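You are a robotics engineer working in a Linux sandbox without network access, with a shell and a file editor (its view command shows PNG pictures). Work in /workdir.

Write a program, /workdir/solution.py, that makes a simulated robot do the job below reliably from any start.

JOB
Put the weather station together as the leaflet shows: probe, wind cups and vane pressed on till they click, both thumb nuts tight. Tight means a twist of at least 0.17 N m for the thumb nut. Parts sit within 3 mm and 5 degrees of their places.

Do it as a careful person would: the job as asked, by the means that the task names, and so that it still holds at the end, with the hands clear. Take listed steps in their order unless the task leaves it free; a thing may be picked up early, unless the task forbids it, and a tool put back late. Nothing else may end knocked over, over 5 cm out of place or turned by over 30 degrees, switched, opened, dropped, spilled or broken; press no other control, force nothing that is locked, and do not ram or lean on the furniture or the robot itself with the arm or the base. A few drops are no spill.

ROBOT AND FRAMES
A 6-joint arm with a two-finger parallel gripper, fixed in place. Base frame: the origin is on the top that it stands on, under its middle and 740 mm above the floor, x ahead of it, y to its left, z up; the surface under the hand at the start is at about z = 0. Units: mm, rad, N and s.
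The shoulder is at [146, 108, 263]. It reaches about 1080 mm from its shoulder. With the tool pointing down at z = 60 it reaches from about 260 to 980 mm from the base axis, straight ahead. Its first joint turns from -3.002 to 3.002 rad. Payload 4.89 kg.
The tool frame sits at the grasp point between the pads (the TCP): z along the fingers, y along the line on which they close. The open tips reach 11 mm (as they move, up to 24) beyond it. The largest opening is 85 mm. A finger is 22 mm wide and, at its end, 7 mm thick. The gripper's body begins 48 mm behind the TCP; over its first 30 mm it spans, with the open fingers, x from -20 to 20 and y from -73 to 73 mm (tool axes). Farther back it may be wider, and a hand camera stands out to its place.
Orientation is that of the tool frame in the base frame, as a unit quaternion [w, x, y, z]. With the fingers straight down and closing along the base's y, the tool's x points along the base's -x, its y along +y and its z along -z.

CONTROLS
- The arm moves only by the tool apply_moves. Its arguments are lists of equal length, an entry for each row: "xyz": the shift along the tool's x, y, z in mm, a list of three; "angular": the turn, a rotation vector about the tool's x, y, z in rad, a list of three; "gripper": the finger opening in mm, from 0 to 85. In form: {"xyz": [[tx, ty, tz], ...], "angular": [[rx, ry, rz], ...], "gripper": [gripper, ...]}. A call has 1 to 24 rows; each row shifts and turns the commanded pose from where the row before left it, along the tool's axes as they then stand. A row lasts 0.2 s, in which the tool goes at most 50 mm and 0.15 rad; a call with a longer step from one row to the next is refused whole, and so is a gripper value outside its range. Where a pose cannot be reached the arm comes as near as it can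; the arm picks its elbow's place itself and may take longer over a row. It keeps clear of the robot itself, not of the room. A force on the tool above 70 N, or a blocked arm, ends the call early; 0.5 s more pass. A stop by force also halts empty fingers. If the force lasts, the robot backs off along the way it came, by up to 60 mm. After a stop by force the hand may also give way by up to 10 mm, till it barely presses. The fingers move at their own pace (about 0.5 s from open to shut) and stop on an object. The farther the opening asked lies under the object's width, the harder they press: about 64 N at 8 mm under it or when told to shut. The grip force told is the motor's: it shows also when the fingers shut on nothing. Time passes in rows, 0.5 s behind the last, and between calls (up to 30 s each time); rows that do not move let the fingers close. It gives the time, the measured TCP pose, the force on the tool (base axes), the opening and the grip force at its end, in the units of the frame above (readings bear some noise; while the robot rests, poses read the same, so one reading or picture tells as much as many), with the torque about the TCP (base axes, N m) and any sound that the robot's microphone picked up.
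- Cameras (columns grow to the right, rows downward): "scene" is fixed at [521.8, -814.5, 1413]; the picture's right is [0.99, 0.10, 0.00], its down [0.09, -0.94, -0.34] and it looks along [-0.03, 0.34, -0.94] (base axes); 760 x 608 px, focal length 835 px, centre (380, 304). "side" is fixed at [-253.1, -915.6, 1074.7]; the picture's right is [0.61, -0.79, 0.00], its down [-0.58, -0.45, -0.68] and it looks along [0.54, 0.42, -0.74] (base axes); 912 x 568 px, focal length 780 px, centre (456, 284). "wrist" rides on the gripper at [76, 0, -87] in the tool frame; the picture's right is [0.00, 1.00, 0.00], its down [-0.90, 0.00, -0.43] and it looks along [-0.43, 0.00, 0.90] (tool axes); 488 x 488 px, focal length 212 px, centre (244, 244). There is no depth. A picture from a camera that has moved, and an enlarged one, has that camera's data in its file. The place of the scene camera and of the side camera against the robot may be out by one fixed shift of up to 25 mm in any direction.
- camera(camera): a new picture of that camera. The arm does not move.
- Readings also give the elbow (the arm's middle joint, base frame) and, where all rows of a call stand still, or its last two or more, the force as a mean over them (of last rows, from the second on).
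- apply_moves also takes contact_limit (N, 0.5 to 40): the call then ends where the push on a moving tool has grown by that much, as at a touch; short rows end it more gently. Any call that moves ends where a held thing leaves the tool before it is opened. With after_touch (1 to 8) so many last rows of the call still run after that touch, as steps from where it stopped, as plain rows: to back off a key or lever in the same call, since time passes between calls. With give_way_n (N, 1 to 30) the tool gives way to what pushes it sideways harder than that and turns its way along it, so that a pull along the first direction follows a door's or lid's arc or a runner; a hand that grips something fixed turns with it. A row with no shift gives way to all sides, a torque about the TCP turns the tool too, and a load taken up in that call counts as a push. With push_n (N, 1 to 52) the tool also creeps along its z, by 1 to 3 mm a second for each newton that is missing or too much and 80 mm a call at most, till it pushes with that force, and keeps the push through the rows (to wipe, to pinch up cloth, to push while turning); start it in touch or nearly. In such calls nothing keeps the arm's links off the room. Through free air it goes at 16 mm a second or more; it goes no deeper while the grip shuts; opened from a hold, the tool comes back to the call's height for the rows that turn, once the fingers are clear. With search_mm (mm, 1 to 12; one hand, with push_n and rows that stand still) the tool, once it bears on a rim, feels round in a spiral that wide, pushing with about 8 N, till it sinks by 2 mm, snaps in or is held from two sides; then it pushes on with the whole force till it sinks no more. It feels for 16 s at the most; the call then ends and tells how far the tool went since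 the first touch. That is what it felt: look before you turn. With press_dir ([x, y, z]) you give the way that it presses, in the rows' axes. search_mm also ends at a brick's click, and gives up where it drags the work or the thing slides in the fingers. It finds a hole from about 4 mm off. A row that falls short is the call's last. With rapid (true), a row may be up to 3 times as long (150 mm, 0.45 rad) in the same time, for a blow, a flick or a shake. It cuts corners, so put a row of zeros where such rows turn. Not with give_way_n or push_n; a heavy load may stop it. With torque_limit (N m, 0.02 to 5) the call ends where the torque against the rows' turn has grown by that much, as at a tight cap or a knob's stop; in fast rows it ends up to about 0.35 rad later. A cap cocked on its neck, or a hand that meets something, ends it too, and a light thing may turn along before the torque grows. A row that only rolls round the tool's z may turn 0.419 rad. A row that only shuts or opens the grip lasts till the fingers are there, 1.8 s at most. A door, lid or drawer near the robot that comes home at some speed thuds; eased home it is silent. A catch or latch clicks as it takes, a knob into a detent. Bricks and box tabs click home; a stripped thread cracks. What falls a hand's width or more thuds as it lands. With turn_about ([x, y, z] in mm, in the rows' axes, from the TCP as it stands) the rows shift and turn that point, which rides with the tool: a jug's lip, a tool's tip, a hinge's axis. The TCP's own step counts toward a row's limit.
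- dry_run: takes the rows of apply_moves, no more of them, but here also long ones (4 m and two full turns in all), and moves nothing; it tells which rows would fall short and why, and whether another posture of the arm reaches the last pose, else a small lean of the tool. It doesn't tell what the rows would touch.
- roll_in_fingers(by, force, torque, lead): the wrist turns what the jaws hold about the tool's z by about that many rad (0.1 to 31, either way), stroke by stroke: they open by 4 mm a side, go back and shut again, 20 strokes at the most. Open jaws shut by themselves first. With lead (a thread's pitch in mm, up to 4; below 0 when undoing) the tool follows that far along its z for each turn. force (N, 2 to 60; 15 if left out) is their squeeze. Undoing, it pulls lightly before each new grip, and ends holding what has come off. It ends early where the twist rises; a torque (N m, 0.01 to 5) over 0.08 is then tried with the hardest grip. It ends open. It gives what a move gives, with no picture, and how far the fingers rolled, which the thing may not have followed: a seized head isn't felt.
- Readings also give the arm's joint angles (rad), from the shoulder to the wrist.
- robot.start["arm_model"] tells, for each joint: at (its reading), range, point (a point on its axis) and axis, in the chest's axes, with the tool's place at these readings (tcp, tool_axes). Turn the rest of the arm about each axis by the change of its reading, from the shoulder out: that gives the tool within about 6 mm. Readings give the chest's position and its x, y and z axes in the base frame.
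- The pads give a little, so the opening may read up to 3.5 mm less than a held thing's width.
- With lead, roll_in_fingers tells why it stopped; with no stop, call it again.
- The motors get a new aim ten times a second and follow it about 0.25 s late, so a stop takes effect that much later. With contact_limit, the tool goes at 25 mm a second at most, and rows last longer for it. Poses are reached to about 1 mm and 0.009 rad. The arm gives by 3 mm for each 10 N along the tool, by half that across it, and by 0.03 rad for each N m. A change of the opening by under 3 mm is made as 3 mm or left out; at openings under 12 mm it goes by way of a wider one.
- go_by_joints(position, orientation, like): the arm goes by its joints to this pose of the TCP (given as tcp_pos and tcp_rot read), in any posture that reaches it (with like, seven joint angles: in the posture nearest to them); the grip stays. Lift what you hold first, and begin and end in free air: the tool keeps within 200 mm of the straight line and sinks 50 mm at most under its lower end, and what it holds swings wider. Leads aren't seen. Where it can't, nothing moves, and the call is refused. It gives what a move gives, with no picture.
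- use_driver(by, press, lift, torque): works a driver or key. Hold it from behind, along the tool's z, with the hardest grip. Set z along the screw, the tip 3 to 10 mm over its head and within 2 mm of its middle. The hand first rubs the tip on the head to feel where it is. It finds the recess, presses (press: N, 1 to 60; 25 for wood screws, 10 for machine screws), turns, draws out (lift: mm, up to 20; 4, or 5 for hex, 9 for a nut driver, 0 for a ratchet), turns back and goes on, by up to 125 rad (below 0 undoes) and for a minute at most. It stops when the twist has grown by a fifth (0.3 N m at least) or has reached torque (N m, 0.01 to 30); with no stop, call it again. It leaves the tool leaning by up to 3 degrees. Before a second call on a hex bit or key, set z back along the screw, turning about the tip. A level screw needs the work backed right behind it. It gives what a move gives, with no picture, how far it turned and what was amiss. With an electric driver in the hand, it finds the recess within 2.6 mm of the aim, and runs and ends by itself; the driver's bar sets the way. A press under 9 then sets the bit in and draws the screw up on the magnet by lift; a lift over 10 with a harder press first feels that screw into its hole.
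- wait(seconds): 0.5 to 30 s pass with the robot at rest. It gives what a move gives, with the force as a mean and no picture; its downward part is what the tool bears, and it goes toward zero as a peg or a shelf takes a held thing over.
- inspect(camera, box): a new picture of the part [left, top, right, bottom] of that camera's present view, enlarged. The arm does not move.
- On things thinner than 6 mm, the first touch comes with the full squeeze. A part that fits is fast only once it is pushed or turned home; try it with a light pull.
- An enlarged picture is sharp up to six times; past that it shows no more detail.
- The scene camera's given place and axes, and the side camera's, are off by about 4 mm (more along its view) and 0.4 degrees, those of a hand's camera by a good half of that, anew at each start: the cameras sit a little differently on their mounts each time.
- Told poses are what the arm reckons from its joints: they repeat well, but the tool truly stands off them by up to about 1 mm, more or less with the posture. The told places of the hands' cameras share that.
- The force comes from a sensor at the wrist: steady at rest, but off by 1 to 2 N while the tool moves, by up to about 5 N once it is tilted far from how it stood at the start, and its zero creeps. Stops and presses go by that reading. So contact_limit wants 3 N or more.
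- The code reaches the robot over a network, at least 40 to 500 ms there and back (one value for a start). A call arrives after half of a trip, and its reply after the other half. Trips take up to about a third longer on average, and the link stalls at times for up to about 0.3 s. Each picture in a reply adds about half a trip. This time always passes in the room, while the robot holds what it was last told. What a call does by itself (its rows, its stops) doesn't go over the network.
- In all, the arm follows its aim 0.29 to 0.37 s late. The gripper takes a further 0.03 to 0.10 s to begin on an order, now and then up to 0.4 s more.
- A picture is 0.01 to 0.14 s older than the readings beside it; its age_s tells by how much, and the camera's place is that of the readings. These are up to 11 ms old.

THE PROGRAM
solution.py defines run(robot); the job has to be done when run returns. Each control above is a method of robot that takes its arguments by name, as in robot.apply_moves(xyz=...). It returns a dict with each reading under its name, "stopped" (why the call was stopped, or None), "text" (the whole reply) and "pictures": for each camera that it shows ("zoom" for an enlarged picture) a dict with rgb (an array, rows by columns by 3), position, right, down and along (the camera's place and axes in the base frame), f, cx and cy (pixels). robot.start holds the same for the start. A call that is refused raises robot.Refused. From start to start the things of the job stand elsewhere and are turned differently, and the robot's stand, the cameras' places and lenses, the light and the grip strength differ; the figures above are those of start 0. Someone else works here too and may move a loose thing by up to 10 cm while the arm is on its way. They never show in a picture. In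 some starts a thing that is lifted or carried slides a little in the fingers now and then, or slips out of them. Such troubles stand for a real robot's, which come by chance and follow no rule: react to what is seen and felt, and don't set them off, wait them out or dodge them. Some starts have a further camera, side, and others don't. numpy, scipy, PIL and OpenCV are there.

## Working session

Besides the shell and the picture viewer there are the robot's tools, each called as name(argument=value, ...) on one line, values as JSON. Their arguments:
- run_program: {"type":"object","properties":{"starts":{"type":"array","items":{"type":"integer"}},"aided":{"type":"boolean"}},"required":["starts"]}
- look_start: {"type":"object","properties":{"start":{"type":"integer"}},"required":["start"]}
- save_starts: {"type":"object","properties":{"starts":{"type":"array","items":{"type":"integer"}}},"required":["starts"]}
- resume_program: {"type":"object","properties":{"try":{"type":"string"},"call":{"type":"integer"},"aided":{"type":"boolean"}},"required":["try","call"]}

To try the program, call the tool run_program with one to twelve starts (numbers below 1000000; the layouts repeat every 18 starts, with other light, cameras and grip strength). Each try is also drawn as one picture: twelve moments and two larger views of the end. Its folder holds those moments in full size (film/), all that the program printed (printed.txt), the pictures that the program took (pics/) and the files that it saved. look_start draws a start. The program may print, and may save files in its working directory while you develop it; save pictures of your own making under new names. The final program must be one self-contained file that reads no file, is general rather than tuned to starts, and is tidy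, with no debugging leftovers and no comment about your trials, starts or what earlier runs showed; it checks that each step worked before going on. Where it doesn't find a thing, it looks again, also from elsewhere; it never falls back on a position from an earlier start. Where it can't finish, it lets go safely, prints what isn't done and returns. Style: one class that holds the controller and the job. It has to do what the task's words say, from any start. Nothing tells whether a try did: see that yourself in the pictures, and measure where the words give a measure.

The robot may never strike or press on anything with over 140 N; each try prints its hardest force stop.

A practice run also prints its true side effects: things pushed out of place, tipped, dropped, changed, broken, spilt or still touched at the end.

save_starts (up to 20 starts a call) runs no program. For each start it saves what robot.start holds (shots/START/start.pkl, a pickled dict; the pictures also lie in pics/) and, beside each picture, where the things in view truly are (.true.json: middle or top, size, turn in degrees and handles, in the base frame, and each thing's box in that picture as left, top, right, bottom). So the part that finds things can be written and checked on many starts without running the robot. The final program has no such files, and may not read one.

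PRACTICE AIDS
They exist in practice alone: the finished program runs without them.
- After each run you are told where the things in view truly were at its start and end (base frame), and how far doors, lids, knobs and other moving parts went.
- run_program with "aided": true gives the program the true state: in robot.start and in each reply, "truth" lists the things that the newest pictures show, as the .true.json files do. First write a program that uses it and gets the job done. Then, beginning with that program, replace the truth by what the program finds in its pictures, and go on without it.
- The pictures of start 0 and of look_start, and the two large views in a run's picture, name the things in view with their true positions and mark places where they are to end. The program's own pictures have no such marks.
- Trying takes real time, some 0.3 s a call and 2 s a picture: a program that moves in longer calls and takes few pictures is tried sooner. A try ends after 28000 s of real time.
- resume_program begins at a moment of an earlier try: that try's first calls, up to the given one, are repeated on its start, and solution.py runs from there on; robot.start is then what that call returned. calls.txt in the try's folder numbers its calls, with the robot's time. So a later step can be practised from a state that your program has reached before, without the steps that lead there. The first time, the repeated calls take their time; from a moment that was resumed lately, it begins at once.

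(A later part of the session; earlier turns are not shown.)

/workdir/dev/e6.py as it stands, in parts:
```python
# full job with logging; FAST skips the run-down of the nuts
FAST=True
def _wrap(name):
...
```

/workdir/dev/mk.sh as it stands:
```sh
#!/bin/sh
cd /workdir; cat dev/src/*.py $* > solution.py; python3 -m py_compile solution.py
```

```bash
cd /workdir && cat dev/src/20_parts.py dev/src/50_plan.py; cat dev/hooks.py
```

```text
# ---------------------------------------------------------------- the parts
# Each has its origin in the middle of its underside and z upward as it is fitted.
# The station's origin lies on the table under the probe's socket, with x toward the vane's post.

ROD_Y, ROD_TOP, DECK, PLATE_HEIGHT, POST_TOP, PIN_TOP = 32, 131.5, 56, 16, 95, 107
SPEED_X, RAIN_X, VANE_X, BEAM_WIDTH = -110, 85, 195, 43.8


def station_shape():
    shape = [solid((0, 10), 2, "dark", (127, 48), (42.5, 0, 0)),
             solid((29, 50), 3, "white", (174.4, 18.9), (42.5, 0, 0), low=0, top=1),
             solid((50, DECK), 6.4, "white", (12.65, 35.6), top=1),
             solid((DECK, 66), 8.9, "dark", low=-1, top=-1, side=-1),
             solid((50, 63.9), 29.1, "white", at=X * RAIN_X, top=0),
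             solid((63.9, 74), 24.5, "white", at=X * RAIN_X),
             solid((74, 76), (24.5, 22.5), "white", at=X * RAIN_X),
             solid(76, 11.9, "dark", at=X * RAIN_X, top=-1)]
    for y in (-ROD_Y, ROD_Y):
        shape += [solid((DECK, ROD_TOP - 1), 2.95, at=Y * y, side=0),
                  solid((ROD_TOP - 1, ROD_TOP), (2.95, 2), at=Y * y, top=0)]
    for x, radius in ((SPEED_X, 3), (VANE_X, 4.5)):
        shape += [solid((50, POST_TOP), (14, 10.05), "white", at=X * x, top=0, side=0),
                  solid((POST_TOP, PIN_TOP - 1), radius, at=X * x, side=0),
                  solid((PIN_TOP - 1, PIN_TOP), (radius, radius - 1.05), at=X * x, top=0)]
    return shape


def plate_shape(*middle):
    return [solid((0, 9), 14.8, "white", (12.25, 35.25), low=1, top=1),
            solid((9, PLATE_HEIGHT), (14.8, 6.8), "white", (12.25, 35.25)), *middle,
            *(solid(PLATE_HEIGHT, 3.6, at=Y * y, top=-1) for y in (-ROD_Y, ROD_Y))]


def hub_shape(colour):
    return [solid((0, 12.4), 14.95, colour, low=0, top=0, side=0), solid((12.4, 47), 11, colour, side=0),
            solid((47, 50), (11, 8), colour, top=0, side=0)]


def wheel_shape():
    steps = np.radians([0, 22.5, 45, 67.5, 89])
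    arm = [solid(16.9 * np.sin(pair), 16.9 * np.cos(pair), "black", at=(50, 2, 19), turn=X * PI / 2,
                 low=0 if pair[0] == 0 else None, side=0) for pair in zip(steps, steps[1:])]
    arm.append(solid((16, 22), 0, "black", (12, 2), X * 22))
    return hub_shape("black") + [body for k in range(3) for body in placed(spin(Z, k * 2 * PI / 3), arm)]


def vane_shape():
    boom = [solid((-44, 32), 0, "red", (3, 3)), solid((-60, -44), 5.45, top=0, side=0), solid((-74.5, -60), (.3, 5.45), side=0)]
    fin = [solid((-1, 1), 0, "red", (4.3, (high - low) / 2), (x, 0, (high + low) / 2), X * PI / 2)
           for x, low, high in ((35, 17.4, 27.6), (43.5, 13.8, 33), (52, 10.2, 38.4), (60.5, 7, 43), (69, 6.6, 43.4))]
    rim_line = [(x, 0, z) for x, z in ((32, 19.2), (60.2, 7), (72.9, 7), (72.9, 43), (60.3, 43), (32, 25.1))]
    fin += [bar(start, end, 1, colour="red", side=0) for start, end in zip(rim_line, rim_line[1:])]
    return hub_shape("red") + placed(pose(Z * 22, Y * PI / 2), boom) + fin


def part(shape, colour, rests, period, falls=(), **grip):
    """`rests` are the poses in which it lies on the table, `falls` further ones in which it may land.

    It looks the same after a turn by `period`.
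    The fingers take it where it is `width` thick, at the height `pinch`, with their tips `bite` beyond.
    """
    hulls = np.array([corners(body) for body in shape])
    points = np.vstack([carry(body.frame, rim(body, end, 18)[0]) for body in shape for end in (0, 1)])
    points = points[np.unique((points / 5).round(), axis=0, return_index=True)[1]]
    middle = (hulls.min((0, 1)) + hulls.max((0, 1))) / 2 * (1 if period == 2 * PI else Z)
    return SimpleNamespace(shape=shape, colour=colour, rests=rests, falls=list(falls), period=period, hulls=hulls,
                           points=points, middle=middle, radius=norm(hulls - middle).max(), top=hulls[..., 2].max(), **grip)


def on_side(radius):
    return pose(Z * radius, X * PI / 2)


def overturned(height):
    return pose(Z * height, X * PI)


UPRIGHT = [np.eye(4)]
PARTS = {
    "station": part(station_shape(), "white", UPRIGHT, 2 * PI),
    "leaflet": part([solid((-3, 0), 0, "paper", (211, 152), (0, -20, 132), X * 1.05, top=0),
                     solid((0, 2), 0, None, (208, 92))], "paper", UPRIGHT, 2 * PI),
    "holder": part([solid((0, 9), 2, "orange", (26.5, 26.5)), solid((9, 23), 12, "orange", top=0, side=0),
                    solid(23, 5.25, top=-1)], "orange", UPRIGHT, PI / 2),
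    "probe": part([solid((0, 1.4), (3.1, 4.3), low=0, side=0), solid((1.4, 9), 4.3, side=0),
                   solid((9, 29), 7.5, "orange", low=0, top=0, side=0), solid((29, 43), 7, "steel", side=0),
                   solid((43, 46), (7, 5), "steel", top=0, side=0)],
                  "orange", [on_side(7.5)], 0, width=15, pinch=23, bite=11),
    "plate": part(plate_shape(solid(PLATE_HEIGHT, 0, "collar", (16, 17)), solid(PLATE_HEIGHT, 12.1, "bore", top=-1)),
                  "white", UPRIGHT, PI, [overturned(16)], width=54, pinch=7, bite=5.5),
    "lid": part(plate_shape(solid((PLATE_HEIGHT, 17.1), 0, "cell", (15.95, 16.95), top=-1)), "white", UPRIGHT, PI,
                [overturned(17.1)], width=54, pinch=7, bite=5.5),
    "nut": part([solid((0, 4), 7, "brass"), solid((4, 14), 12.3, "brass", low=0, top=0, side=0), solid(14, 3.3, top=0)],
                "brass", UPRIGHT, 0, [on_side(12.3), overturned(14)], width=24.6, pinch=9, bite=5.5),
    "funnel": part([solid((0, 60), 28.95, "black", low=0, top=0, side=0), solid(60, 24.9, "black", top=0)],
                   "black", UPRIGHT, 0, [on_side(29)], width=58, pinch=46, bite=14),
    "wheel": part(wheel_shape(), "black", UPRIGHT, 2 * PI / 3, width=22, pinch=40, bite=11),
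    "vane": part(vane_shape(), "red", [pose(Z * 16.8, X * 1.698) @ spin(Z, turn) for turn in (-.145, PI + .145)],
                 2 * PI, UPRIGHT, width=22, pinch=43, bite=10),
}
LOOSE = [kind for kind in PARTS if kind not in ("station", "leaflet")]


def step(name, kind, at, entry, rest=0., fastening=None):
    """A part's seat on the station. It first meets the station at the height `entry`, and when merely
    set on it rests `rest` above its seat, to be fastened there by a "click" or a "thread"."""
    return SimpleNamespace(name=name, kind=kind, seat=pose(at), rise=entry - at[2], rest=rest, fastening=fastening)


STEPS = [step("probe", "probe", (0, 0, 57), 66, 5, "click"),
         *(step(f"louver plate {k + 1}", "plate", (0, 0, DECK + k * PLATE_HEIGHT), ROD_TOP) for k in range(3)),
         step("solar lid", "lid", (0, 0, DECK + 3 * PLATE_HEIGHT), ROD_TOP),
         *(step(f"thumb nut {k + 1}", "nut", (0, y, DECK + 4 * PLATE_HEIGHT), ROD_TOP, 5.7, "thread")
           for k, y in enumerate((-ROD_Y, ROD_Y))),
         step("rain funnel", "funnel", (RAIN_X, 0, 64), 76),
         step("wind cups", "wheel", (SPEED_X, 0, POST_TOP), PIN_TOP, 1.6, "click"),
         step("wind vane", "vane", (VANE_X, 0, POST_TOP), PIN_TOP, 1.6, "click")]


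def thing_at(kind, frame, score=1.):
    return SimpleNamespace(kind=kind, frame=frame, score=score)


def middle_of(thing):
    return carry(thing.frame, PARTS[thing.kind].middle)


def shape_of(*things):
    return [body for thing in things for body in placed(thing.frame, PARTS[thing.kind].shape)]


# ---------------------------------------------------------------- ways of taking and viewing things

def grasps(thing, table):
    """The tool poses from which the fingers can take a thing where it lies, with a cost for each."""
    model = PARTS[thing.kind]
    sides = (PI / 2, -PI / 2) if model.period == PI else np.arange(24) * PI / 12
    lying = lean_of(thing.frame) > 1
    leans = np.radians([30, 37, 44, 51, 58, 75, 90, 105, 125, 135] if lying else [6, 12, 18, 25, 32])
    for side, lean in product(sides, [0, *leans, *-leans]):
        tool = thing.frame @ pose(Z * model.pinch, Z * side) @ spin(Y, lean) @ DOWN
        tool = backed(tool, tip_reach(model.width) - model.bite)
        slant, roll = PI - lean_of(tool), abs(tool[2, 1])
        if slant > 1 or roll > .52:
            continue
        tips = [(x, y * (model.width / 2 + 12), tip_reach(model.width)) for x in (-11, 11) for y in (-1, 1)]
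        up = unit(Z - tool[2, 1] * tool[:3, 1])
        tool = pose(up * max(0, table + 1.2 - carry(tool, tips)[:, 2].min()) / up[2]) @ tool
        if carry(inverse(thing.frame) @ tool, tips)[:, 2].min() < model.pinch + 5 or lying:
            yield tool, 2 * roll + slant ** 2 * (1 if lying else 6)


def fingertip_poses(point):
    """Tool poses in which the lowest edge of the shut fingers touches a point, with a cost for each."""
    outward = unit((point - SHOULDER) * (1, 1, 0))
    for lean, quarter in product(np.arange(-4, 5) * .2, range(4)):
        facing = spin(np.cross(outward, Z), lean) @ spin(Z, np.arctan2(outward[1], outward[0]) + quarter * PI / 2) @ DOWN
        tips = carry(facing, list(product((-11, 11), (-7, 7), [tip_reach(0)])))
        yield pose(point - tips[tips[:, 2] < tips[:, 2].min() + .1].mean(0)) @ facing, 3 * abs(lean)


def facing_point(facing, target, distance):
    """The tool pose, turned as `facing`, whose camera sees the target from this distance, clear of the fingers."""
    return pose(target - carry(facing @ CAMERA, unit(np.array([0, -.32, 1])) * distance)) @ facing


def viewpoints(target, distance):
    """Tool poses from which the hand camera looks down at a point, with a cost for each."""
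    across = np.cross(unit((target - SHOULDER) * (1, 1, 0)), Z)
    for lean in [across * angle for angle in (0, .25, -.25, .5, -.5, .75)] + [*COMPASS * .8]:
        for yaw in np.arange(12) * PI / 6:
            yield facing_point(pose(turn=lean) @ spin(Z, yaw) @ DOWN, target, distance), 4 * norm(lean)


def lifted(tool, height, outward):
    """The joints for this pose raised to a height and moved outward, or as near to that as the arm reaches."""
    way = unit((tool[:3, 3] - SHOULDER) * (1, 1, 0))
    for shift in (0, -40, 40, -80, 80, -130, 130, -200, -280, -400):
        joints = joints_for(pose(way * (outward + shift) + Z * max(0, height - tool[2, 3])) @ tool)
        if joints is not None and joints[1] > -.38:
            return joints
    return None


def sweep(stops):
    """Joint angles in small steps along straight lines in joint space, pausing at each stop."""
    path = [stops[0]]
    for start, end in zip(stops, stops[1:]):
        if np.abs(end - start).max() > .008:
            count = max(np.abs(end - start).max() / .11, apart(links(start)[-1], links(end)[-1]) / 32)
            path += [*np.linspace(start, end, int(count) + 2)[1:], end]
    return path + [stops[-1]]


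def strain(joints):
    """A cost for postures near the ends of the arm's reach or of its joints' ranges."""
    if joints is None or abs(joints[4] - PI / 2) > 1.25 or joints[1] < -.38:
        return 99
    return 3 * max(0, .5 - joints[2]) + 8 * max(0, -.05 - joints[1]) + .04 * joints[5] ** 2 + 2 * max(0, abs(joints[5]) - 2.7)


def remoteness(point):
    """A cost for places far from the middle of the arm's reach."""
    return abs(norm((point - SHOULDER)[:2]) - 600) / 100


def crowding(gap):
    """A cost for passing things closely."""
    return 99 if gap < 1.5 else .15 * max(0, 8 - gap) + .6 * max(0, 4 - gap)


# ================= dev hooks
import pickle, time, os
np.set_printoptions(suppress=True)
_fit=fit_edges; _N=[0]; _LOG=[]
def fit_edges(views,solids,locate,spread,slack):
    v,share=_fit(views,solids,locate,spread,slack)
    import inspect as _i
    who=_i.stack()[1].function
    for view in views[:4]:
        frame,cam=locate(v,view); w=SimpleNamespace(**{**vars(view),'frame':cam})
        im=view.rgb.copy(); s=visible_edges(w,solids,frame); m=match_edges(w,solids,frame,.5)
        for p,q,wt,sc in zip(s.pixels,m.pixels,m.weight,m.scale):
            ok=wt>.1 and norm(p-q)/sc<max(.3,1/sc)
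            cv2.circle(im,tuple((p*8).astype(int)),10,(0,255,0) if ok else (255,0,255),-1,cv2.LINE_AA,3)
        cv2.putText(im,f'{_N[0]} {who} {share:.2f}',(4,16),0,.55,(255,255,0),2)
        cv2.imwrite(f'fit{_N[0]:03d}.jpg',im[...,::-1]); _N[0]+=1
    log(f'  fit{_N[0]-1} {who} {share:.2f}',np.round(v[:3],2),np.round(v[3:6],3),np.round(v[6:],3) if len(v)>6 else '')
    return v,share
def log(*a):
    with open('log.txt','a') as f: print(*a,file=f)
class Spy:
    def __init__(s,r): s._r=r; s.start=r.start; s.Refused=r.Refused; s.n=0; s.last=r.start
    def __getattr__(s,name):
        f=getattr(s._r,name)
        def g(**k):
            r=f(**k); s.n+=1; s.last=r
            if name not in('camera','inspect'):
                o={a:b for a,b in k.items() if a not in('xyz','angular','gripper')}
                if r.get('stopped') or 'heard' in r or name!='apply_moves':
                    log(f"  #{s.n} t{r.get('t')} {name} {o} z{r.get('tcp_pos')} F{r.get('ft_force')} T{r.get('torque')} w{r.get('gripper_width')} stop={str(r.get('stopped')).replace('the force on the tool changed by as much as was asked','TOUCH').split(';')[0]}",{a:b for a,b in r.items() if a not in KNOWN and not a.startswith('stopped')})
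            return r
        return g
KNOWN={'t','tcp_pos','tcp_rot','ft_force','torque','gripper_width','gripper_force','joint angles','elbow',"joints allow a turn about the tool's z of",'stopped','text','pictures','truth','chest position','chest axes'}
def truths(A,kind):
    T=A.robot.last.get('truth') or []
    if isinstance(T,dict): T=T['things']
    return [(t['centre'],t['yaw'],t['tilt']) for t in T if t['name'].split()[-1]==kind]
def keep(A,name):
    A.ncall=A.robot.n; d={k:v for k,v in vars(A).items() if k!='robot' and not callable(v)}
    pickle.dump(d,open(f'state_{name}.pkl','wb')); log('STATE',name,'call',A.robot.n)
def begin(robot):
    if 'scene' in robot.start.get('pictures',{}) and robot.start.get('t',1)==0: return Assembler(Spy(robot)),None
    run_,name=open('/workdir/dev/resume.txt').read().split()
    A=Assembler.__new__(Assembler); vars(A).update(pickle.load(open(f'/workdir/runs/{run_}/state_{name}.pkl','rb'))); A.robot=Spy(robot); A.robot.n=A.ncall if hasattr(A,'ncall') else 0
    return A,name
```

```bash
cd /workdir && sed -i 's/^FAST=True/FAST=False/' dev/e6.py && dev/mk.sh dev/hooks.py dev/e6.py
```

```text
(no output)
```

run_program(starts=[99,92,95,100])

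```text
start 99: the program ran to its end; ended at 782 s after 337 calls; force stops 0; side effects: none; picture: runs/027_start99/film.png
truly, at the start (base frame, mm): weather station base middle [511.0, 78.0, 66.0], turned 44.0 degrees; louver plate middle [196.0, -58.0, 8.0], turned 39.0 degrees; louver plate middle [483.0, -115.0, 8.0], turned -15.0 degrees; louver plate middle [178.0, -402.0, 8.0], turned 76.0 degrees; solar lid middle [220.0, -268.0, 9.0], turned 56.0 degrees; rain funnel middle [520.0, 279.0, 30.0], turned -23.0 degrees; temperature probe middle [391.0, -43.0, 8.0], turned -148.0 degrees; thumb nut middle [283.0, -222.0, 7.0], turned -144.0 degrees; thumb nut middle [367.0, 120.0, 7.0], turned -51.0 degrees; wind cup wheel middle [887.0, 329.0, 25.0], turned 22.0 degrees; wind vane middle [756.0, 412.0, 14.0], turned 12.0 degrees; weather station leaflet middle [276.0, 298.0, 133.0], turned 56.0 degrees
truly, at the end (base frame, mm): weather station base middle [536.0, 101.0, 66.0], turned 44.0 degrees; louver plate middle [506.0, 71.0, 96.0], turned 44.0 degrees; louver plate middle [506.0, 71.0, 64.0], turned 44.0 degrees; louver plate middle [506.0, 71.0, 80.0], turned 44.0 degrees; solar lid middle [506.0, 72.0, 113.0], turned 44.0 degrees; rain funnel middle [520.0, 279.0, 30.0], turned -23.0 degrees; temperature probe middle [506.0, 72.0, 81.0], turned -136.0 degrees; thumb nut middle [528.0, 48.0, 127.0], turned -152.0 degrees; thumb nut middle [435.0, 103.0, 7.0], turned -76.0 degrees; wind cup wheel middle [887.0, 329.0, 25.0], turned 22.0 degrees; wind vane middle [756.0, 412.0, 14.0], turned 12.0 degrees; weather station leaflet middle [367.0, 276.0, 133.0], turned 75.0 degrees; probe holder middle [319.0, -85.0, 12.0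], turned 15.0 degrees
thumb nut 2: the fingers cannot get at the nut
thumb nut 2: the fingers cannot get at the nut
thumb nut 2: the fingers cannot get at the nut
thumb nut 2: the fingers cannot get at the nut
Stopped: the thumb nut 2 could not be fitted. Not done: thumb nut 2, rain funnel, wind cups, wind vane.

start 92: the program ran to its end; ended at 1064 s after 515 calls; force stops 0; side effects: none; picture: runs/027_start92/film.png
truly, at the start (base frame, mm): weather station base middle [600.0, 122.0, 66.0], turned -136.0 degrees; louver plate middle [233.0, -118.0, 8.0], turned -47.0 degrees; louver plate middle [465.0, -98.0, 8.0], turned -110.0 degrees; louver plate middle [436.0, -232.0, 8.0], turned 8.0 degrees; solar lid middle [213.0, -297.0, 9.0], turned 15.0 degrees; rain funnel middle [571.0, 272.0, 30.0], turned -2.0 degrees; temperature probe middle [560.0, -70.0, 8.0], turned -99.0 degrees; thumb nut middle [438.0, 89.0, 7.0], turned -120.0 degrees; thumb nut middle [688.0, 37.0, 7.0], turned 0.0 degrees; wind cup wheel middle [871.0, 290.0, 25.0], turned -53.0 degrees; wind vane middle [796.0, 480.0, 14.0], turned 171.0 degrees; weather station leaflet middle [380.0, 412.0, 133.0], turned 58.0 degrees; probe holder middle [361.0, -7.0, 12.0], turned 45.0 degrees
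truly, at the end (base frame, mm): 
louver plate 2: stopped in row 7: the held thing left the tool; the commanded pose is now the measured one
louver plate 2: stopped in row 8: the held thing left the tool; the commanded pose is now the measured one
louver plate 2: the plate is no longer where it was
Stopped: the louver plate 3 could not be fitted. Not done: louver plate 3, solar lid, thumb nut 1, thumb nut 2, rain funnel, wind cups, wind vane.

start 95: the program ran to its end; ended at 1237 s after 502 calls; force stops 0; side effects: none; picture: runs/027_start95/film.png
truly, at the start (base frame, mm): weather station base middle [300.0, -397.0, 66.0], turned 90.0 degrees; louver plate middle [164.0, -668.0, 8.0], turned 147.0 degrees; louver plate middle [414.0, -645.0, 8.0], turned -16.0 degrees; louver plate middle [410.0, -799.0, 8.0], turned -174.0 degrees; solar lid middle [299.0, -815.0, 9.0], turned -85.0 degrees; rain funnel middle [156.0, -335.0, 30.0], turned 26.0 degrees; temperature probe middle [369.0, -925.0, 8.0], turned -65.0 degrees; thumb nut middle [472.0, -492.0, 7.0], turned 178.0 degrees; thumb nut middle [385.0, -321.0, 7.0], turned -115.0 degrees; wind cup wheel middle [467.0, -149.0, 25.0], turned 41.0 degrees; wind vane middle [330.0, -81.0, 14.0], turned -94.0 degrees; weather station leaflet middle [-42.0, -435.0, 133.0], turned 79.0 degrees; probe holder middle [260.0, -650.0, 12.0], turned 90.0 degrees
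truly, at the end (base frame, mm): weather station base middle [300.0, -397.0, 66.0], turned 90.0 degrees; louver plate middle [300.0, -440.0, 64.0], turned -90.0 degrees; louver plate middle [299.0, -440.0, 96.0], turned 90.0 degrees; louver plate middle [300.0, -440.0, 80.0], turned -90.0 degrees; solar lid middle [300.0, -440.0, 113.0], turned -90.0 degrees; rain funnel middle [300.0, -355.0, 94.0], turned 60.0 degrees; temperature probe middle [300.0, -440.0, 81.0], turned 68.0 degrees; thumb nut middle [268.0, -440.0, 127.0], turned -158.0 degrees; thumb nut middle [332.0, -440.0, 127.0], turned -105.0 degrees; wind cup wheel middle [312.0, -556.0, 120.0], turned -30.0 degrees; wind vane middle [300.0, -245.0, 120.0], turned 90.0 degrees; weather station leaflet middle [-42.0, -435.0, 133.0], turned 79.0 degrees; probe holder middle [260.0, -650.0, 12.0], turned 90.0 degrees
louver plate 2: the plate is no longer where it was
The weather station is assembled.

start 100: the program ran to its end; ended at 1264 s after 509 calls; force stops 0; side effects: none; picture: runs/027_start100/film.png
truly, at the start (base frame, mm): weather station base middle [597.0, 160.0, 66.0], turned 45.0 degrees; louver plate middle [463.0, 218.0, 8.0], turned 67.0 degrees; louver plate middle [461.0, -112.0, 8.0], turned 35.0 degrees; louver plate middle [387.0, -275.0, 8.0], turned 123.0 degrees; solar lid middle [298.0, -205.0, 9.0], turned -123.0 degrees; rain funnel middle [659.0, 500.0, 30.0], turned -55.0 degrees; temperature probe middle [231.0, -211.0, 7.0], turned -171.0 degrees; thumb nut middle [673.0, -12.0, 7.0], turned 174.0 degrees; thumb nut middle [761.0, 411.0, 7.0], turned 23.0 degrees; wind cup wheel middle [790.0, 162.0, 25.0], turned 146.0 degrees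; wind vane middle [879.0, 546.0, 14.0], turned -58.0 degrees; weather station leaflet middle [280.0, 358.0, 133.0], turned 55.0 degrees; probe holder middle [361.0, -7.0, 12.0], turned 45.0 degrees
truly, at the end (base frame, mm): weather station base middle [595.0, 161.0, 66.0], turned 44.0 degrees; louver plate middle [565.0, 132.0, 64.0], turned 44.0 degrees; louver plate middle [565.0, 132.0, 80.0], turned 44.0 degrees; louver plate middle [566.0, 132.0, 96.0], turned -136.0 degrees; solar lid middle [565.0, 132.0, 113.0], turned -136.0 degrees; rain funnel middle [626.0, 191.0, 94.0], turned -71.0 degrees; temperature probe middle [565.0, 132.0, 80.0], turned -31.0 degrees; thumb nut middle [587.0, 109.0, 127.0], turned 106.0 degrees; thumb nut middle [542.0, 155.0, 127.0], turned -77.0 degrees; wind cup wheel middle [473.0, 59.0, 120.0], turned 164.0 degrees; wind vane middle [705.0, 268.0, 120.0], turned 44.0 degrees
solar lid: the lid is no longer where it was
wind vane: stopped in row 1: the arm was blocked (forearm on something outside); the commanded pose is now the measured one
wind vane: stopped in row 1: the arm was blocked (forearm on something outside); the commanded pose is now the measured one
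The weather station is assembled.
```

```bash
cd /workdir && python3 dev/sm.py 027 99 | sed -E 's/( h\.[0-9]+){18}/ MULTI/g' | cut -c1-500
```

```text
== 027_start99
 SURVEY fin.64 .46 CALIBRATE cal.56 reg.74 fin.63 station [480.8 48.6 0.6] 43.98  t87
probe#22: .90 leaflet [328.9 286.4] 64.4 SURVEY .80 DRAG UNCOVER CALIBRATE cal.53 .74 leaflet [369.2 274.9] 75.2 .79 .94 h.96 L53 | .51 h.95 h.48 H [-0.1 0.1 3.7] SNAP .67 seen [-0.3 -0.2 57. ] 90.0 t227
1#104: .87 .83 h.98 L0 | .66 h.87 h.37 .64 h.85 h.64 H [0.4 0.1 -0.6] .97 seen [-0.7 -0.3 56. ] -179.8 t77
2#144: .93 .84 h.79 L0 | .71 h.81 h.21 H [-0.2 -0.5 -1.2] .92 seen [0.1 -0.5 72. ] -0.1 t59
3#170: .92 DRAG .99 .97 1 h.94 L32 | .62 h.78 h.71 H [0.5 0.1 -0.5] .90 seen [0.3 -0.2 88. ] 0.3 t86
lid#205: .80 .94 h.97 L12 | .67 h.86 h.37 H [0.2 0.2 -0.9] .76 seen [0.4 0.6 104. ] -0.1 t62
1#229: .26 .57 .72 h.97 L0 | .55 h.98 h.64 H [0.1 -0.4 4.3] .62 seen [-0.2 -32.2 125.7] -30.0 fast False TIGHTEN top -0.36 .48 seen [-0.2 -33.3 120. ] -0.0 t587
2#296: .81 DRAG UNCOVER [the fingers cannot get at the nut') tcp [476. 129. 188.] F [ 0.4 -0.2 ] RECOVER .51 .74 DRAG UNCOVER [the fingers cannot get at the nut') tcp [475. 101. 189.] F [ 0.6 -0.1 ] RECOVER .59 .76 DRAG UNCOVER [the fingers cannot get at the nut') tcp [471. 83. 188.] F [ 0.9 -0.1 0] RECOVER .38 .73 DRAG UNCOVER [the fingers cannot get at the nut') tcp [455. 69. 188.] F [ 1.1 0.3 -0]
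```

View /workdir/runs/027_start99/film.png

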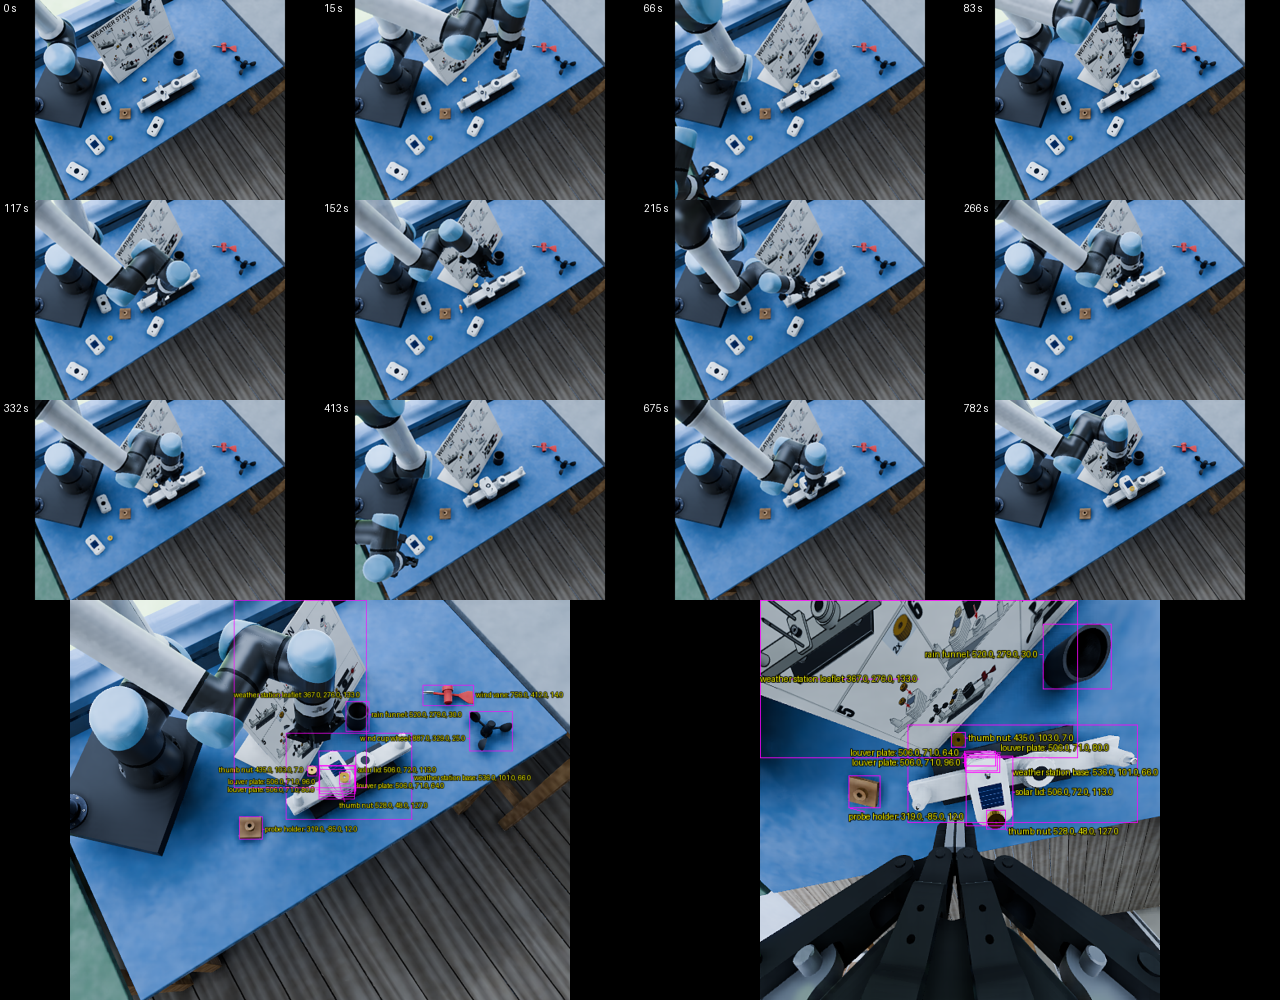

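```bash
cd /workdir && python3 dev/sm.py 027 92 95 100 | sed -E 's/( h\.[0-9]+){18}/ MULTI/g' | cut -c1-700
```

```text
== 027_start100
 SURVEY fin.94 .57 CALIBRATE cal.63 reg.72 fin.93 station [567.2 131.7 0.7] 45.02  t88
probe#24: .87 leaflet [282.8 357.2] 55.3 .89 .92 h.95 L21 PUT_DOWN .83 .91 h.78 L47 | .71 h.78 h.31 H [0.2 0.3 3.9] SNAP .54 seen [1. -0. 57.] -90.0 t147
1#82: 1 .99 h.93 L0 | .85 h.81 h.25 H [0. -0.4 0.1] 1 seen [0.3 -0.4 56. ] -0.3 t69
2#116: .95 .98 h.88 L0 | .79 h.79 h.75 H [0.2 0.1 0.3] .97 seen [0.6 -0.1 72. ] 0.0 t60
3#143: .95 .99 h.99 L0 | .67 h.77 h.14 H [0.6 0.2 -0.1] .92 seen [0.1 -0.4 88. ] 179.6 t70
lid#173: .94 .00 [the lid is no longer where it was') tcp [ 300. -204. 68.] F [-1. -0.8 ] RECOVER .65 .95 .93 h.90 L0 | .81 h.81 h.50 H [-0.1 0.4 -0.8] .93 seen [0.5 0.9 104. ] -0.0 t111
1#216: .65 .77 h.99 L0 | .72 h.97 h.26 H [0.3 -0.5 4.9] .74 seen [-0.3 -32.1 125.7] -90.0 fast False TIGHTEN top -1.02 .73 seen [-0.2 -32. 120. ] 0.0 t563
2#274: .62 .94 h1 L0 | .68 h.83 h.23 H [-0.2 -0.4 5. ] .71 seen [-0.1 32.6 125.7] -120.0 fast False TIGHTEN top -0.9 .86 seen [-0.3 33.5 120. ] 0.0 t529
funnel#332: .88 .95 h.97 L0 | .63 h.90 h.51 H [-0.2 -0.2 -0.3] .94 seen [84.5 0.1 64. ] -60.0 t60
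cups#361: .78 .83 h.81 L0 | .43 h.70 h.19 H [-0.1 -0.4 1.8] SNAP .69 seen [-110.4 -0.4 95. ] -0.0 t102
vane#394: .71 .61 [stopped in row 1: the arm was blocked (forearm on something outside); ] RECOVER .70 .67 CALIBRATE cal.63 .65 .62 [stopped in row 1: the arm was blocked (forearm on something outside); ] RECOVER .70 .68 .65 h.75 L33 | .30 .60 h.77 h.17 H [-0.1 -0.4 2. ] .69 seen [194.4 1.8 96.6] -179.1 fast False .53 h.56 L0 | .62 h.66 h.13 H [0.1 -0.2 0.2] SNAP .67 seen [195. 0.1 95. ] 0.1 t315
== 027_start92
 SURVEY fin.89 .65 CALIBRATE cal.76 reg.77 fin.89 station [631.1 151. 0.1] -136.21  t89
probe#24: .87 leaflet [382.5 411.6] 58.0 .92 .95 h.88 L53 | .84 h.93 h.29 H [0.5 0.1 5.6] SNAP .70 seen [-0.5 -0.2 57. ] -90.0 t106
1#64: .93 .98 h.91 L0 | .90 h.80 h.70 H [-0.2 0.1 -0. ] 1 seen [0.5 0.2 56. ] -179.9 t61
2#93: .92 .98 h.86 L0 | [stopped in row 7: the held thing left the tool; the commanded pose is ] RECOVER .64 .44 .71 .71 1 h.88 L55 PUT_DOWN .98 .48 .98 1 h1 L1 | [stopped in row 8: the held thing left the tool; the commanded pose is ] RECOVER .67 .36 .98 .98 DRAG 1 .28 .92 .92 DRAG 1 .22 .70 .70 DRAG 1 .32 .95 .95 DRAG .00 [the plate is no longer where it was') tcp [620. 375. 66.] F [ 0.4 -0.3] RECOVER .74 .99 .44 .99 DRAG .86 .95 .41 .94 DRAG .84 .94 .43 .94 1 h.91 L32 | .75 MULTI h.24 h.37 H [0.2 0.1 -0.2] 1 seen [-0. 0.2 72. ] 0.0 t454
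3#274: .29 .94 .94 DRAG .80 .33 .95 .96 DRAG .98 .29 .82 .82 DRAG .80 .35 .94 .94 DRAG .97 .39 .99 .99 DRAG .80 .31 .99 .99 DRAG .97 .32 .89 .89 DRAG .80 .33 .93 .93 DRAG .97 .37 .98 .98 DRAG .80 .32 .99 .99 DRAG .97 .34 .85 .85 DRAG 1 .35 1 1 DRAG .87 .26 1 1 DRAG .97 .30 .97 .97 DRAG .99 .31 .98 .98 DRAG 1 .31 .99 .99 DRAG .98 .31 1 1 DRAG .91 .31 .79 .79 DRAG .96 .34 1 1 DRAG .98 .30 .99 .99 DRAG .98
== 027_start95
 SURVEY fin.86 .63 CALIBRATE cal.75 reg.74 fin.84 station [300.1 -440.9 0.2] 89.95  t88
probe#24: .93 leaflet [-38.8 -435.4] 78.8 .94 .94 h.94 L15 PUT_DOWN .95 .97 h.97 L53 | .83 h.93 h.74 H [0.1 0.1 4.7] SNAP .69 seen [-1.3 0.2 57. ] -90.0 t158
1#84: .98 .88 h.99 L0 | .89 h.59 h.08 .89 h.85 h.63 H [0. 0.4 0.7] .98 seen [-0.2 -0.8 56. ] 179.9 t102
2#126: .88 .00 [the plate is no longer where it was') tcp [ 414. -646. 68.] F [-0.3 0.] RECOVER .63 .95 .95 h.95 L0 | .78 h.58 h.10 .77 h.85 h.31 H [-0.4 -0.3 0. ] 1 seen [0. -0.9 72. ] 0.1 t143
3#181: .90 .85 h.98 L0 | .80 h.72 h.18 H [0.2 -0.2 0.2] .98 seen [0.1 0.1 88. ] -179.9 t65
lid#206: .91 .93 h.85 L0 | .84 h.80 h.80 H [-0.1 -0.3 -0.3] .97 seen [-0.1 -0.7 104. ] -0.1 t81
1#236: .71 .90 h1 L0 | .77 h.98 h.87 H [-0.1 0. 6.2] .75 seen [-0.2 -32.1 125.7] -60.0 fast False TIGHTEN top -0.1 .87 seen [0.3 -32.8 120. ] 0.0 t651
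2#291: .68 .92 h1 L0 | .78 h.96 h.51 H [0. -0.3 6. ] .93 seen [-0.4 31.4 125.7] -30.0 fast False TIGHTEN top -0.12 .94 seen [0.1 32.5 120. ] 0.0 t501
funnel#339: .96 .96 h.97 L0 | .82 MULTI h.98 h.98 H [-0.1 -0.5 0.3] .94 seen [84.8 -0.1 64. ] -60.0 t57
cups#363: .84 .82 h.84 L0 | .84 h.79 h.37 H [0.1 0.3 1.7] .84 seen [-110. -0. 96.6] -119.9 fast False PRESS_HOME SNAP top 0.0 .83 seen [-110.2 0.1 95. ] -119.9 t177
vane#419: .77 .84 h.89 L10 PUT_DOWN .75 .92 h.68 L10 | .70 h.65 h.46 H [0.2 -0.6 1.3] .80 seen [195.2 0.2 96.6] 149.3 fast False .81 h.79 L25 | .89 h.75 h.24 H [-0.7 0.2 0.9] SNAP .82 seen [194.9 0.2 95. ] 0.4 t200
```

View /workdir/runs/027_start92/film.png

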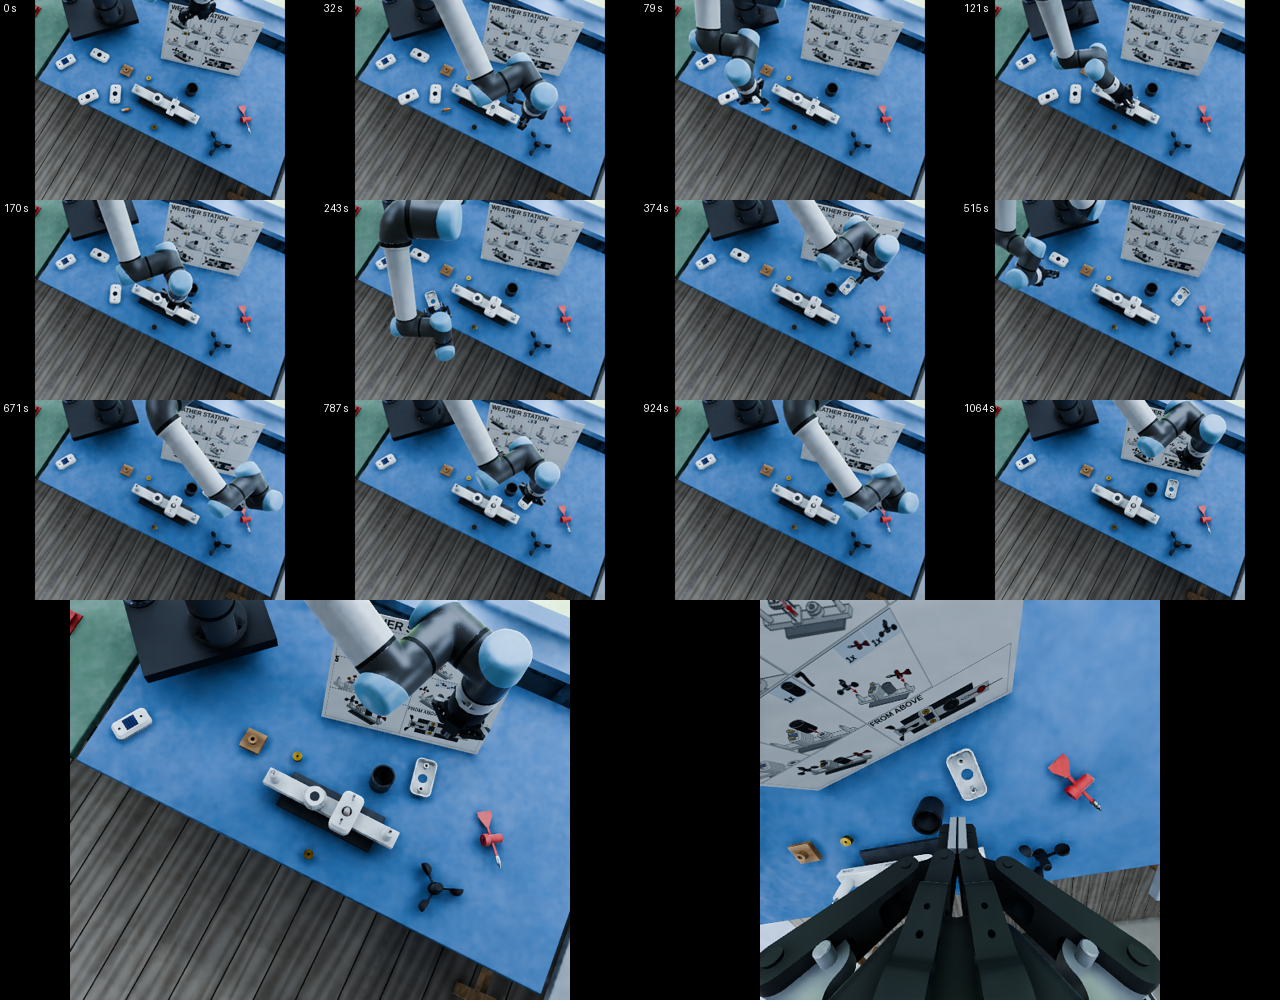

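```bash
cd /workdir && grep -n "" runs/027_start92/log.txt | sed -n 60,135p | cut -c1-260; sed -n 100,112p runs/027_start92/calls.txt | cut -c1-250
```

```text
60:>check_leaflet #93
61:  leaflet [382.5 411.6] 58.0
62:>find plate #93
63:  fit23 measure 0.92 [ 1.32 -1.26  0.  ] [-0.    -0.    -0.026] 
64:  at [465. -98.   8.] r 417.0
65:>pick plate  #97
66:  fit24 measure 0.98 [-0.25  0.23  0.  ] [-0. -0.  0.] 
67:  fit25 refit 0.86 [-0.28  0.15  0.13] [-0.001 -0.001 -0.001] 
68:  width 54.0 lean 0.0
69:>set_on louver plate 2  #109
70:>check_station louver plate 2  #109
71:  #110 t214.9 apply_moves {} z[619.0, -3.7, 142.8] F[-0.4, -0.3, -0.6] T[0.03, -0.07, -0.01] w46.8 stop=stopped in row 7: the held thing left the tool {}
72:!check_station RuntimeError('stopped in row 7: the held thing left the tool; the commanded pose is now the measured one') tcp [619.  -4. 143.] F [-0.4 -0.3 -0.6]
73:!set_on RuntimeError('stopped in row 7: the held thing left the tool; the commanded pose is now the measured one') tcp [619.  -4. 143.] F [-0.4 -0.3 -0.6]
74:>recover louver plate 2 #110
75:  fit26 measure 0.64 [ 0.05 -0.21 -0.  ] [0.    0.    0.002] 
76:>check_leaflet #116
77:  leaflet [382.5 411.6] 58.0
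78:>find plate #116
79:  fit28 measure 0.44 [-0.12  1.74 -0.  ] [-0.    -0.    -0.015] 
80:  fit30 measure 0.71 [-0.41 -0.73  0.  ] [-0.     0.     0.001] 
81:  fit32 measure 0.71 [-0. -0.  0.] [-0.  0.  0.] 
82:  at [ 497. -121.    8.] r 453.0
83:>pick plate  #122
84:  fit33 measure 1.00 [0.01 0.7  0.  ] [0. 0. 0.] 
85:  fit34 refit 0.88 [ 0.22 -0.06  0.45] [ 0.001 -0.004  0.001] 
86:  width 54.0 lean 55.0
87:>put_down louver plate 2 #136
88:  #139 t270.5 apply_moves {'contact_limit': 4} z[596.6, 393.7, 54.8] F[0.6, -1.1, 1.6] T[-0.11, -0.04, 0.12] w54.0 stop=stopped in row 1: TOUCH {'the forearm leant on something, up to 13 N': ''}
89:>check_leaflet #141
90:  leaflet [382.5 411.6] 58.0
91:>find plate #141
92:  fit36 measure 0.98 [ 0.96 -1.3   0.  ] [-0.     0.    -0.023] 
93:  fit38 measure 0.48 [ 0.17  1.34 -0.  ] [ 0.    -0.    -0.004] 
94:  fit40 measure 0.98 [-0.17 -1.34  0.  ] [-0.     0.     0.004] 
95:  at [585. 382.   8.] r 649.0
96:>pick plate  #147
97:  fit41 measure 1.00 [0.13 0.21 0.  ] [-0.  0.  0.] 
98:  fit42 refit 1.00 [ 0.03 -0.37  0.14] [ 0.003  0.001 -0.001] 
99:  width 54.0 lean 1.0
100:>set_on louver plate 2  #160
101:>check_station louver plate 2  #160
102:  #161 t310.1 apply_moves {} z[618.8, 318.5, 145.7] F[-0.4, -0.5, -0.1] T[0.06, -0.05, -0.02] w46.8 stop=stopped in row 8: the held thing left the tool {}
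103:!check_station RuntimeError('stopped in row 8: the held thing left the tool; the commanded pose is now the measured one') tcp [619. 318. 146.] F [-0.4 -0.5 -0.1]
104:!set_on RuntimeError('stopped in row 8: the held thing left the tool; the commanded pose is now the measured one') tcp [619. 318. 146.] F [-0.4 -0.5 -0.1]
105:>recover louver plate 2 #161
106:  fit43 measure 0.67 [-0.13 -0.27  0.  ] [ 0.     0.    -0.003] 
107:>check_leaflet #167
108:  leaflet [382.5 411.6] 58.0
109:>find plate #167
110:  fit45 measure 0.36 [-0.43  1.22  0.  ] [ 0.    -0.     0.007] 
111:  fit47 measure 0.98 [-0.63 -0.58 -0.  ] [-0.    -0.     0.001] 
112:  fit49 measure 0.98 [-0. -0. -0.] [-0. -0. -0.] 
113:  at [658. 307.   8.] r 673.0
114:>drag plate #173
115:  fit50 measure 1.00 [-0.11  0.09  0.  ] [-0. -0. -0.] 
116:  #177 t342.5 apply_moves {'contact_limit': 3} z[650.2, 326.3, 39.7] F[-0.1, -0.7, 1.0] T[0.1, -0.01, -0.01] w0.0 stop=stopped in row 1: TOUCH {}
117:>check_leaflet #179
118:  leaflet [382.5 411.6] 58.0
119:>find plate #179
120:  fit52 measure 0.28 [-1.59 -0.45 -0.  ] [ 0.    -0.    -0.013] 
121:  fit54 measure 0.92 [-1.39 -0.38  0.  ] [ 0.    -0.    -0.013] 
122:  fit56 measure 0.92 [-0. -0.  0.] [ 0. -0. -0.] 
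123:  at [632. 352.   8.] r 671.0
124:>drag plate #185
125:  fit57 measure 1.00 [-0.01 -0.2   0.  ] [-0. -0.  0.] 
126:  #189 t367.2 apply_moves {'contact_limit': 3} z[622.7, 372.7, 39.7] F[-0.1, -0.7, 0.5] T[0.1, -0.05, 0.0] w0.0 stop=stopped in row 1: TOUCH {}
127:>check_leaflet #191
128:  leaflet [382.5 411.6] 58.0
129:>find plate #191
130:  fit59 measure 0.22 [ 1.21 -1.45 -0.  ] [0.    0.    0.021] 
131:  fit61 measure 0.70 [ 1.47 -1.26  0.  ] [-0.     0.     0.008] 
132:  fit63 measure 0.70 [ 0. -0.  0.] [-0.  0.  0.] 
133:  at [573. 366.   8.] r 631.0
134:>drag plate #197
135:  fit64 measure 1.00 [-0.22 -0.23 -0.  ] [-0.  0.  0.] 
100 201.2 s inspect
101 202.4 s apply_moves
102 204.1 s apply_moves
103 205.3 s apply_moves
104 206.6 s apply_moves
105 207.7 s apply_moves
106 209.5 s apply_moves
107 210.6 s apply_moves
108 212.0 s apply_moves
109 212.2 s inspect
110 214.9 s apply_moves
111 216.4 s apply_moves
112 218.3 s apply_moves
```

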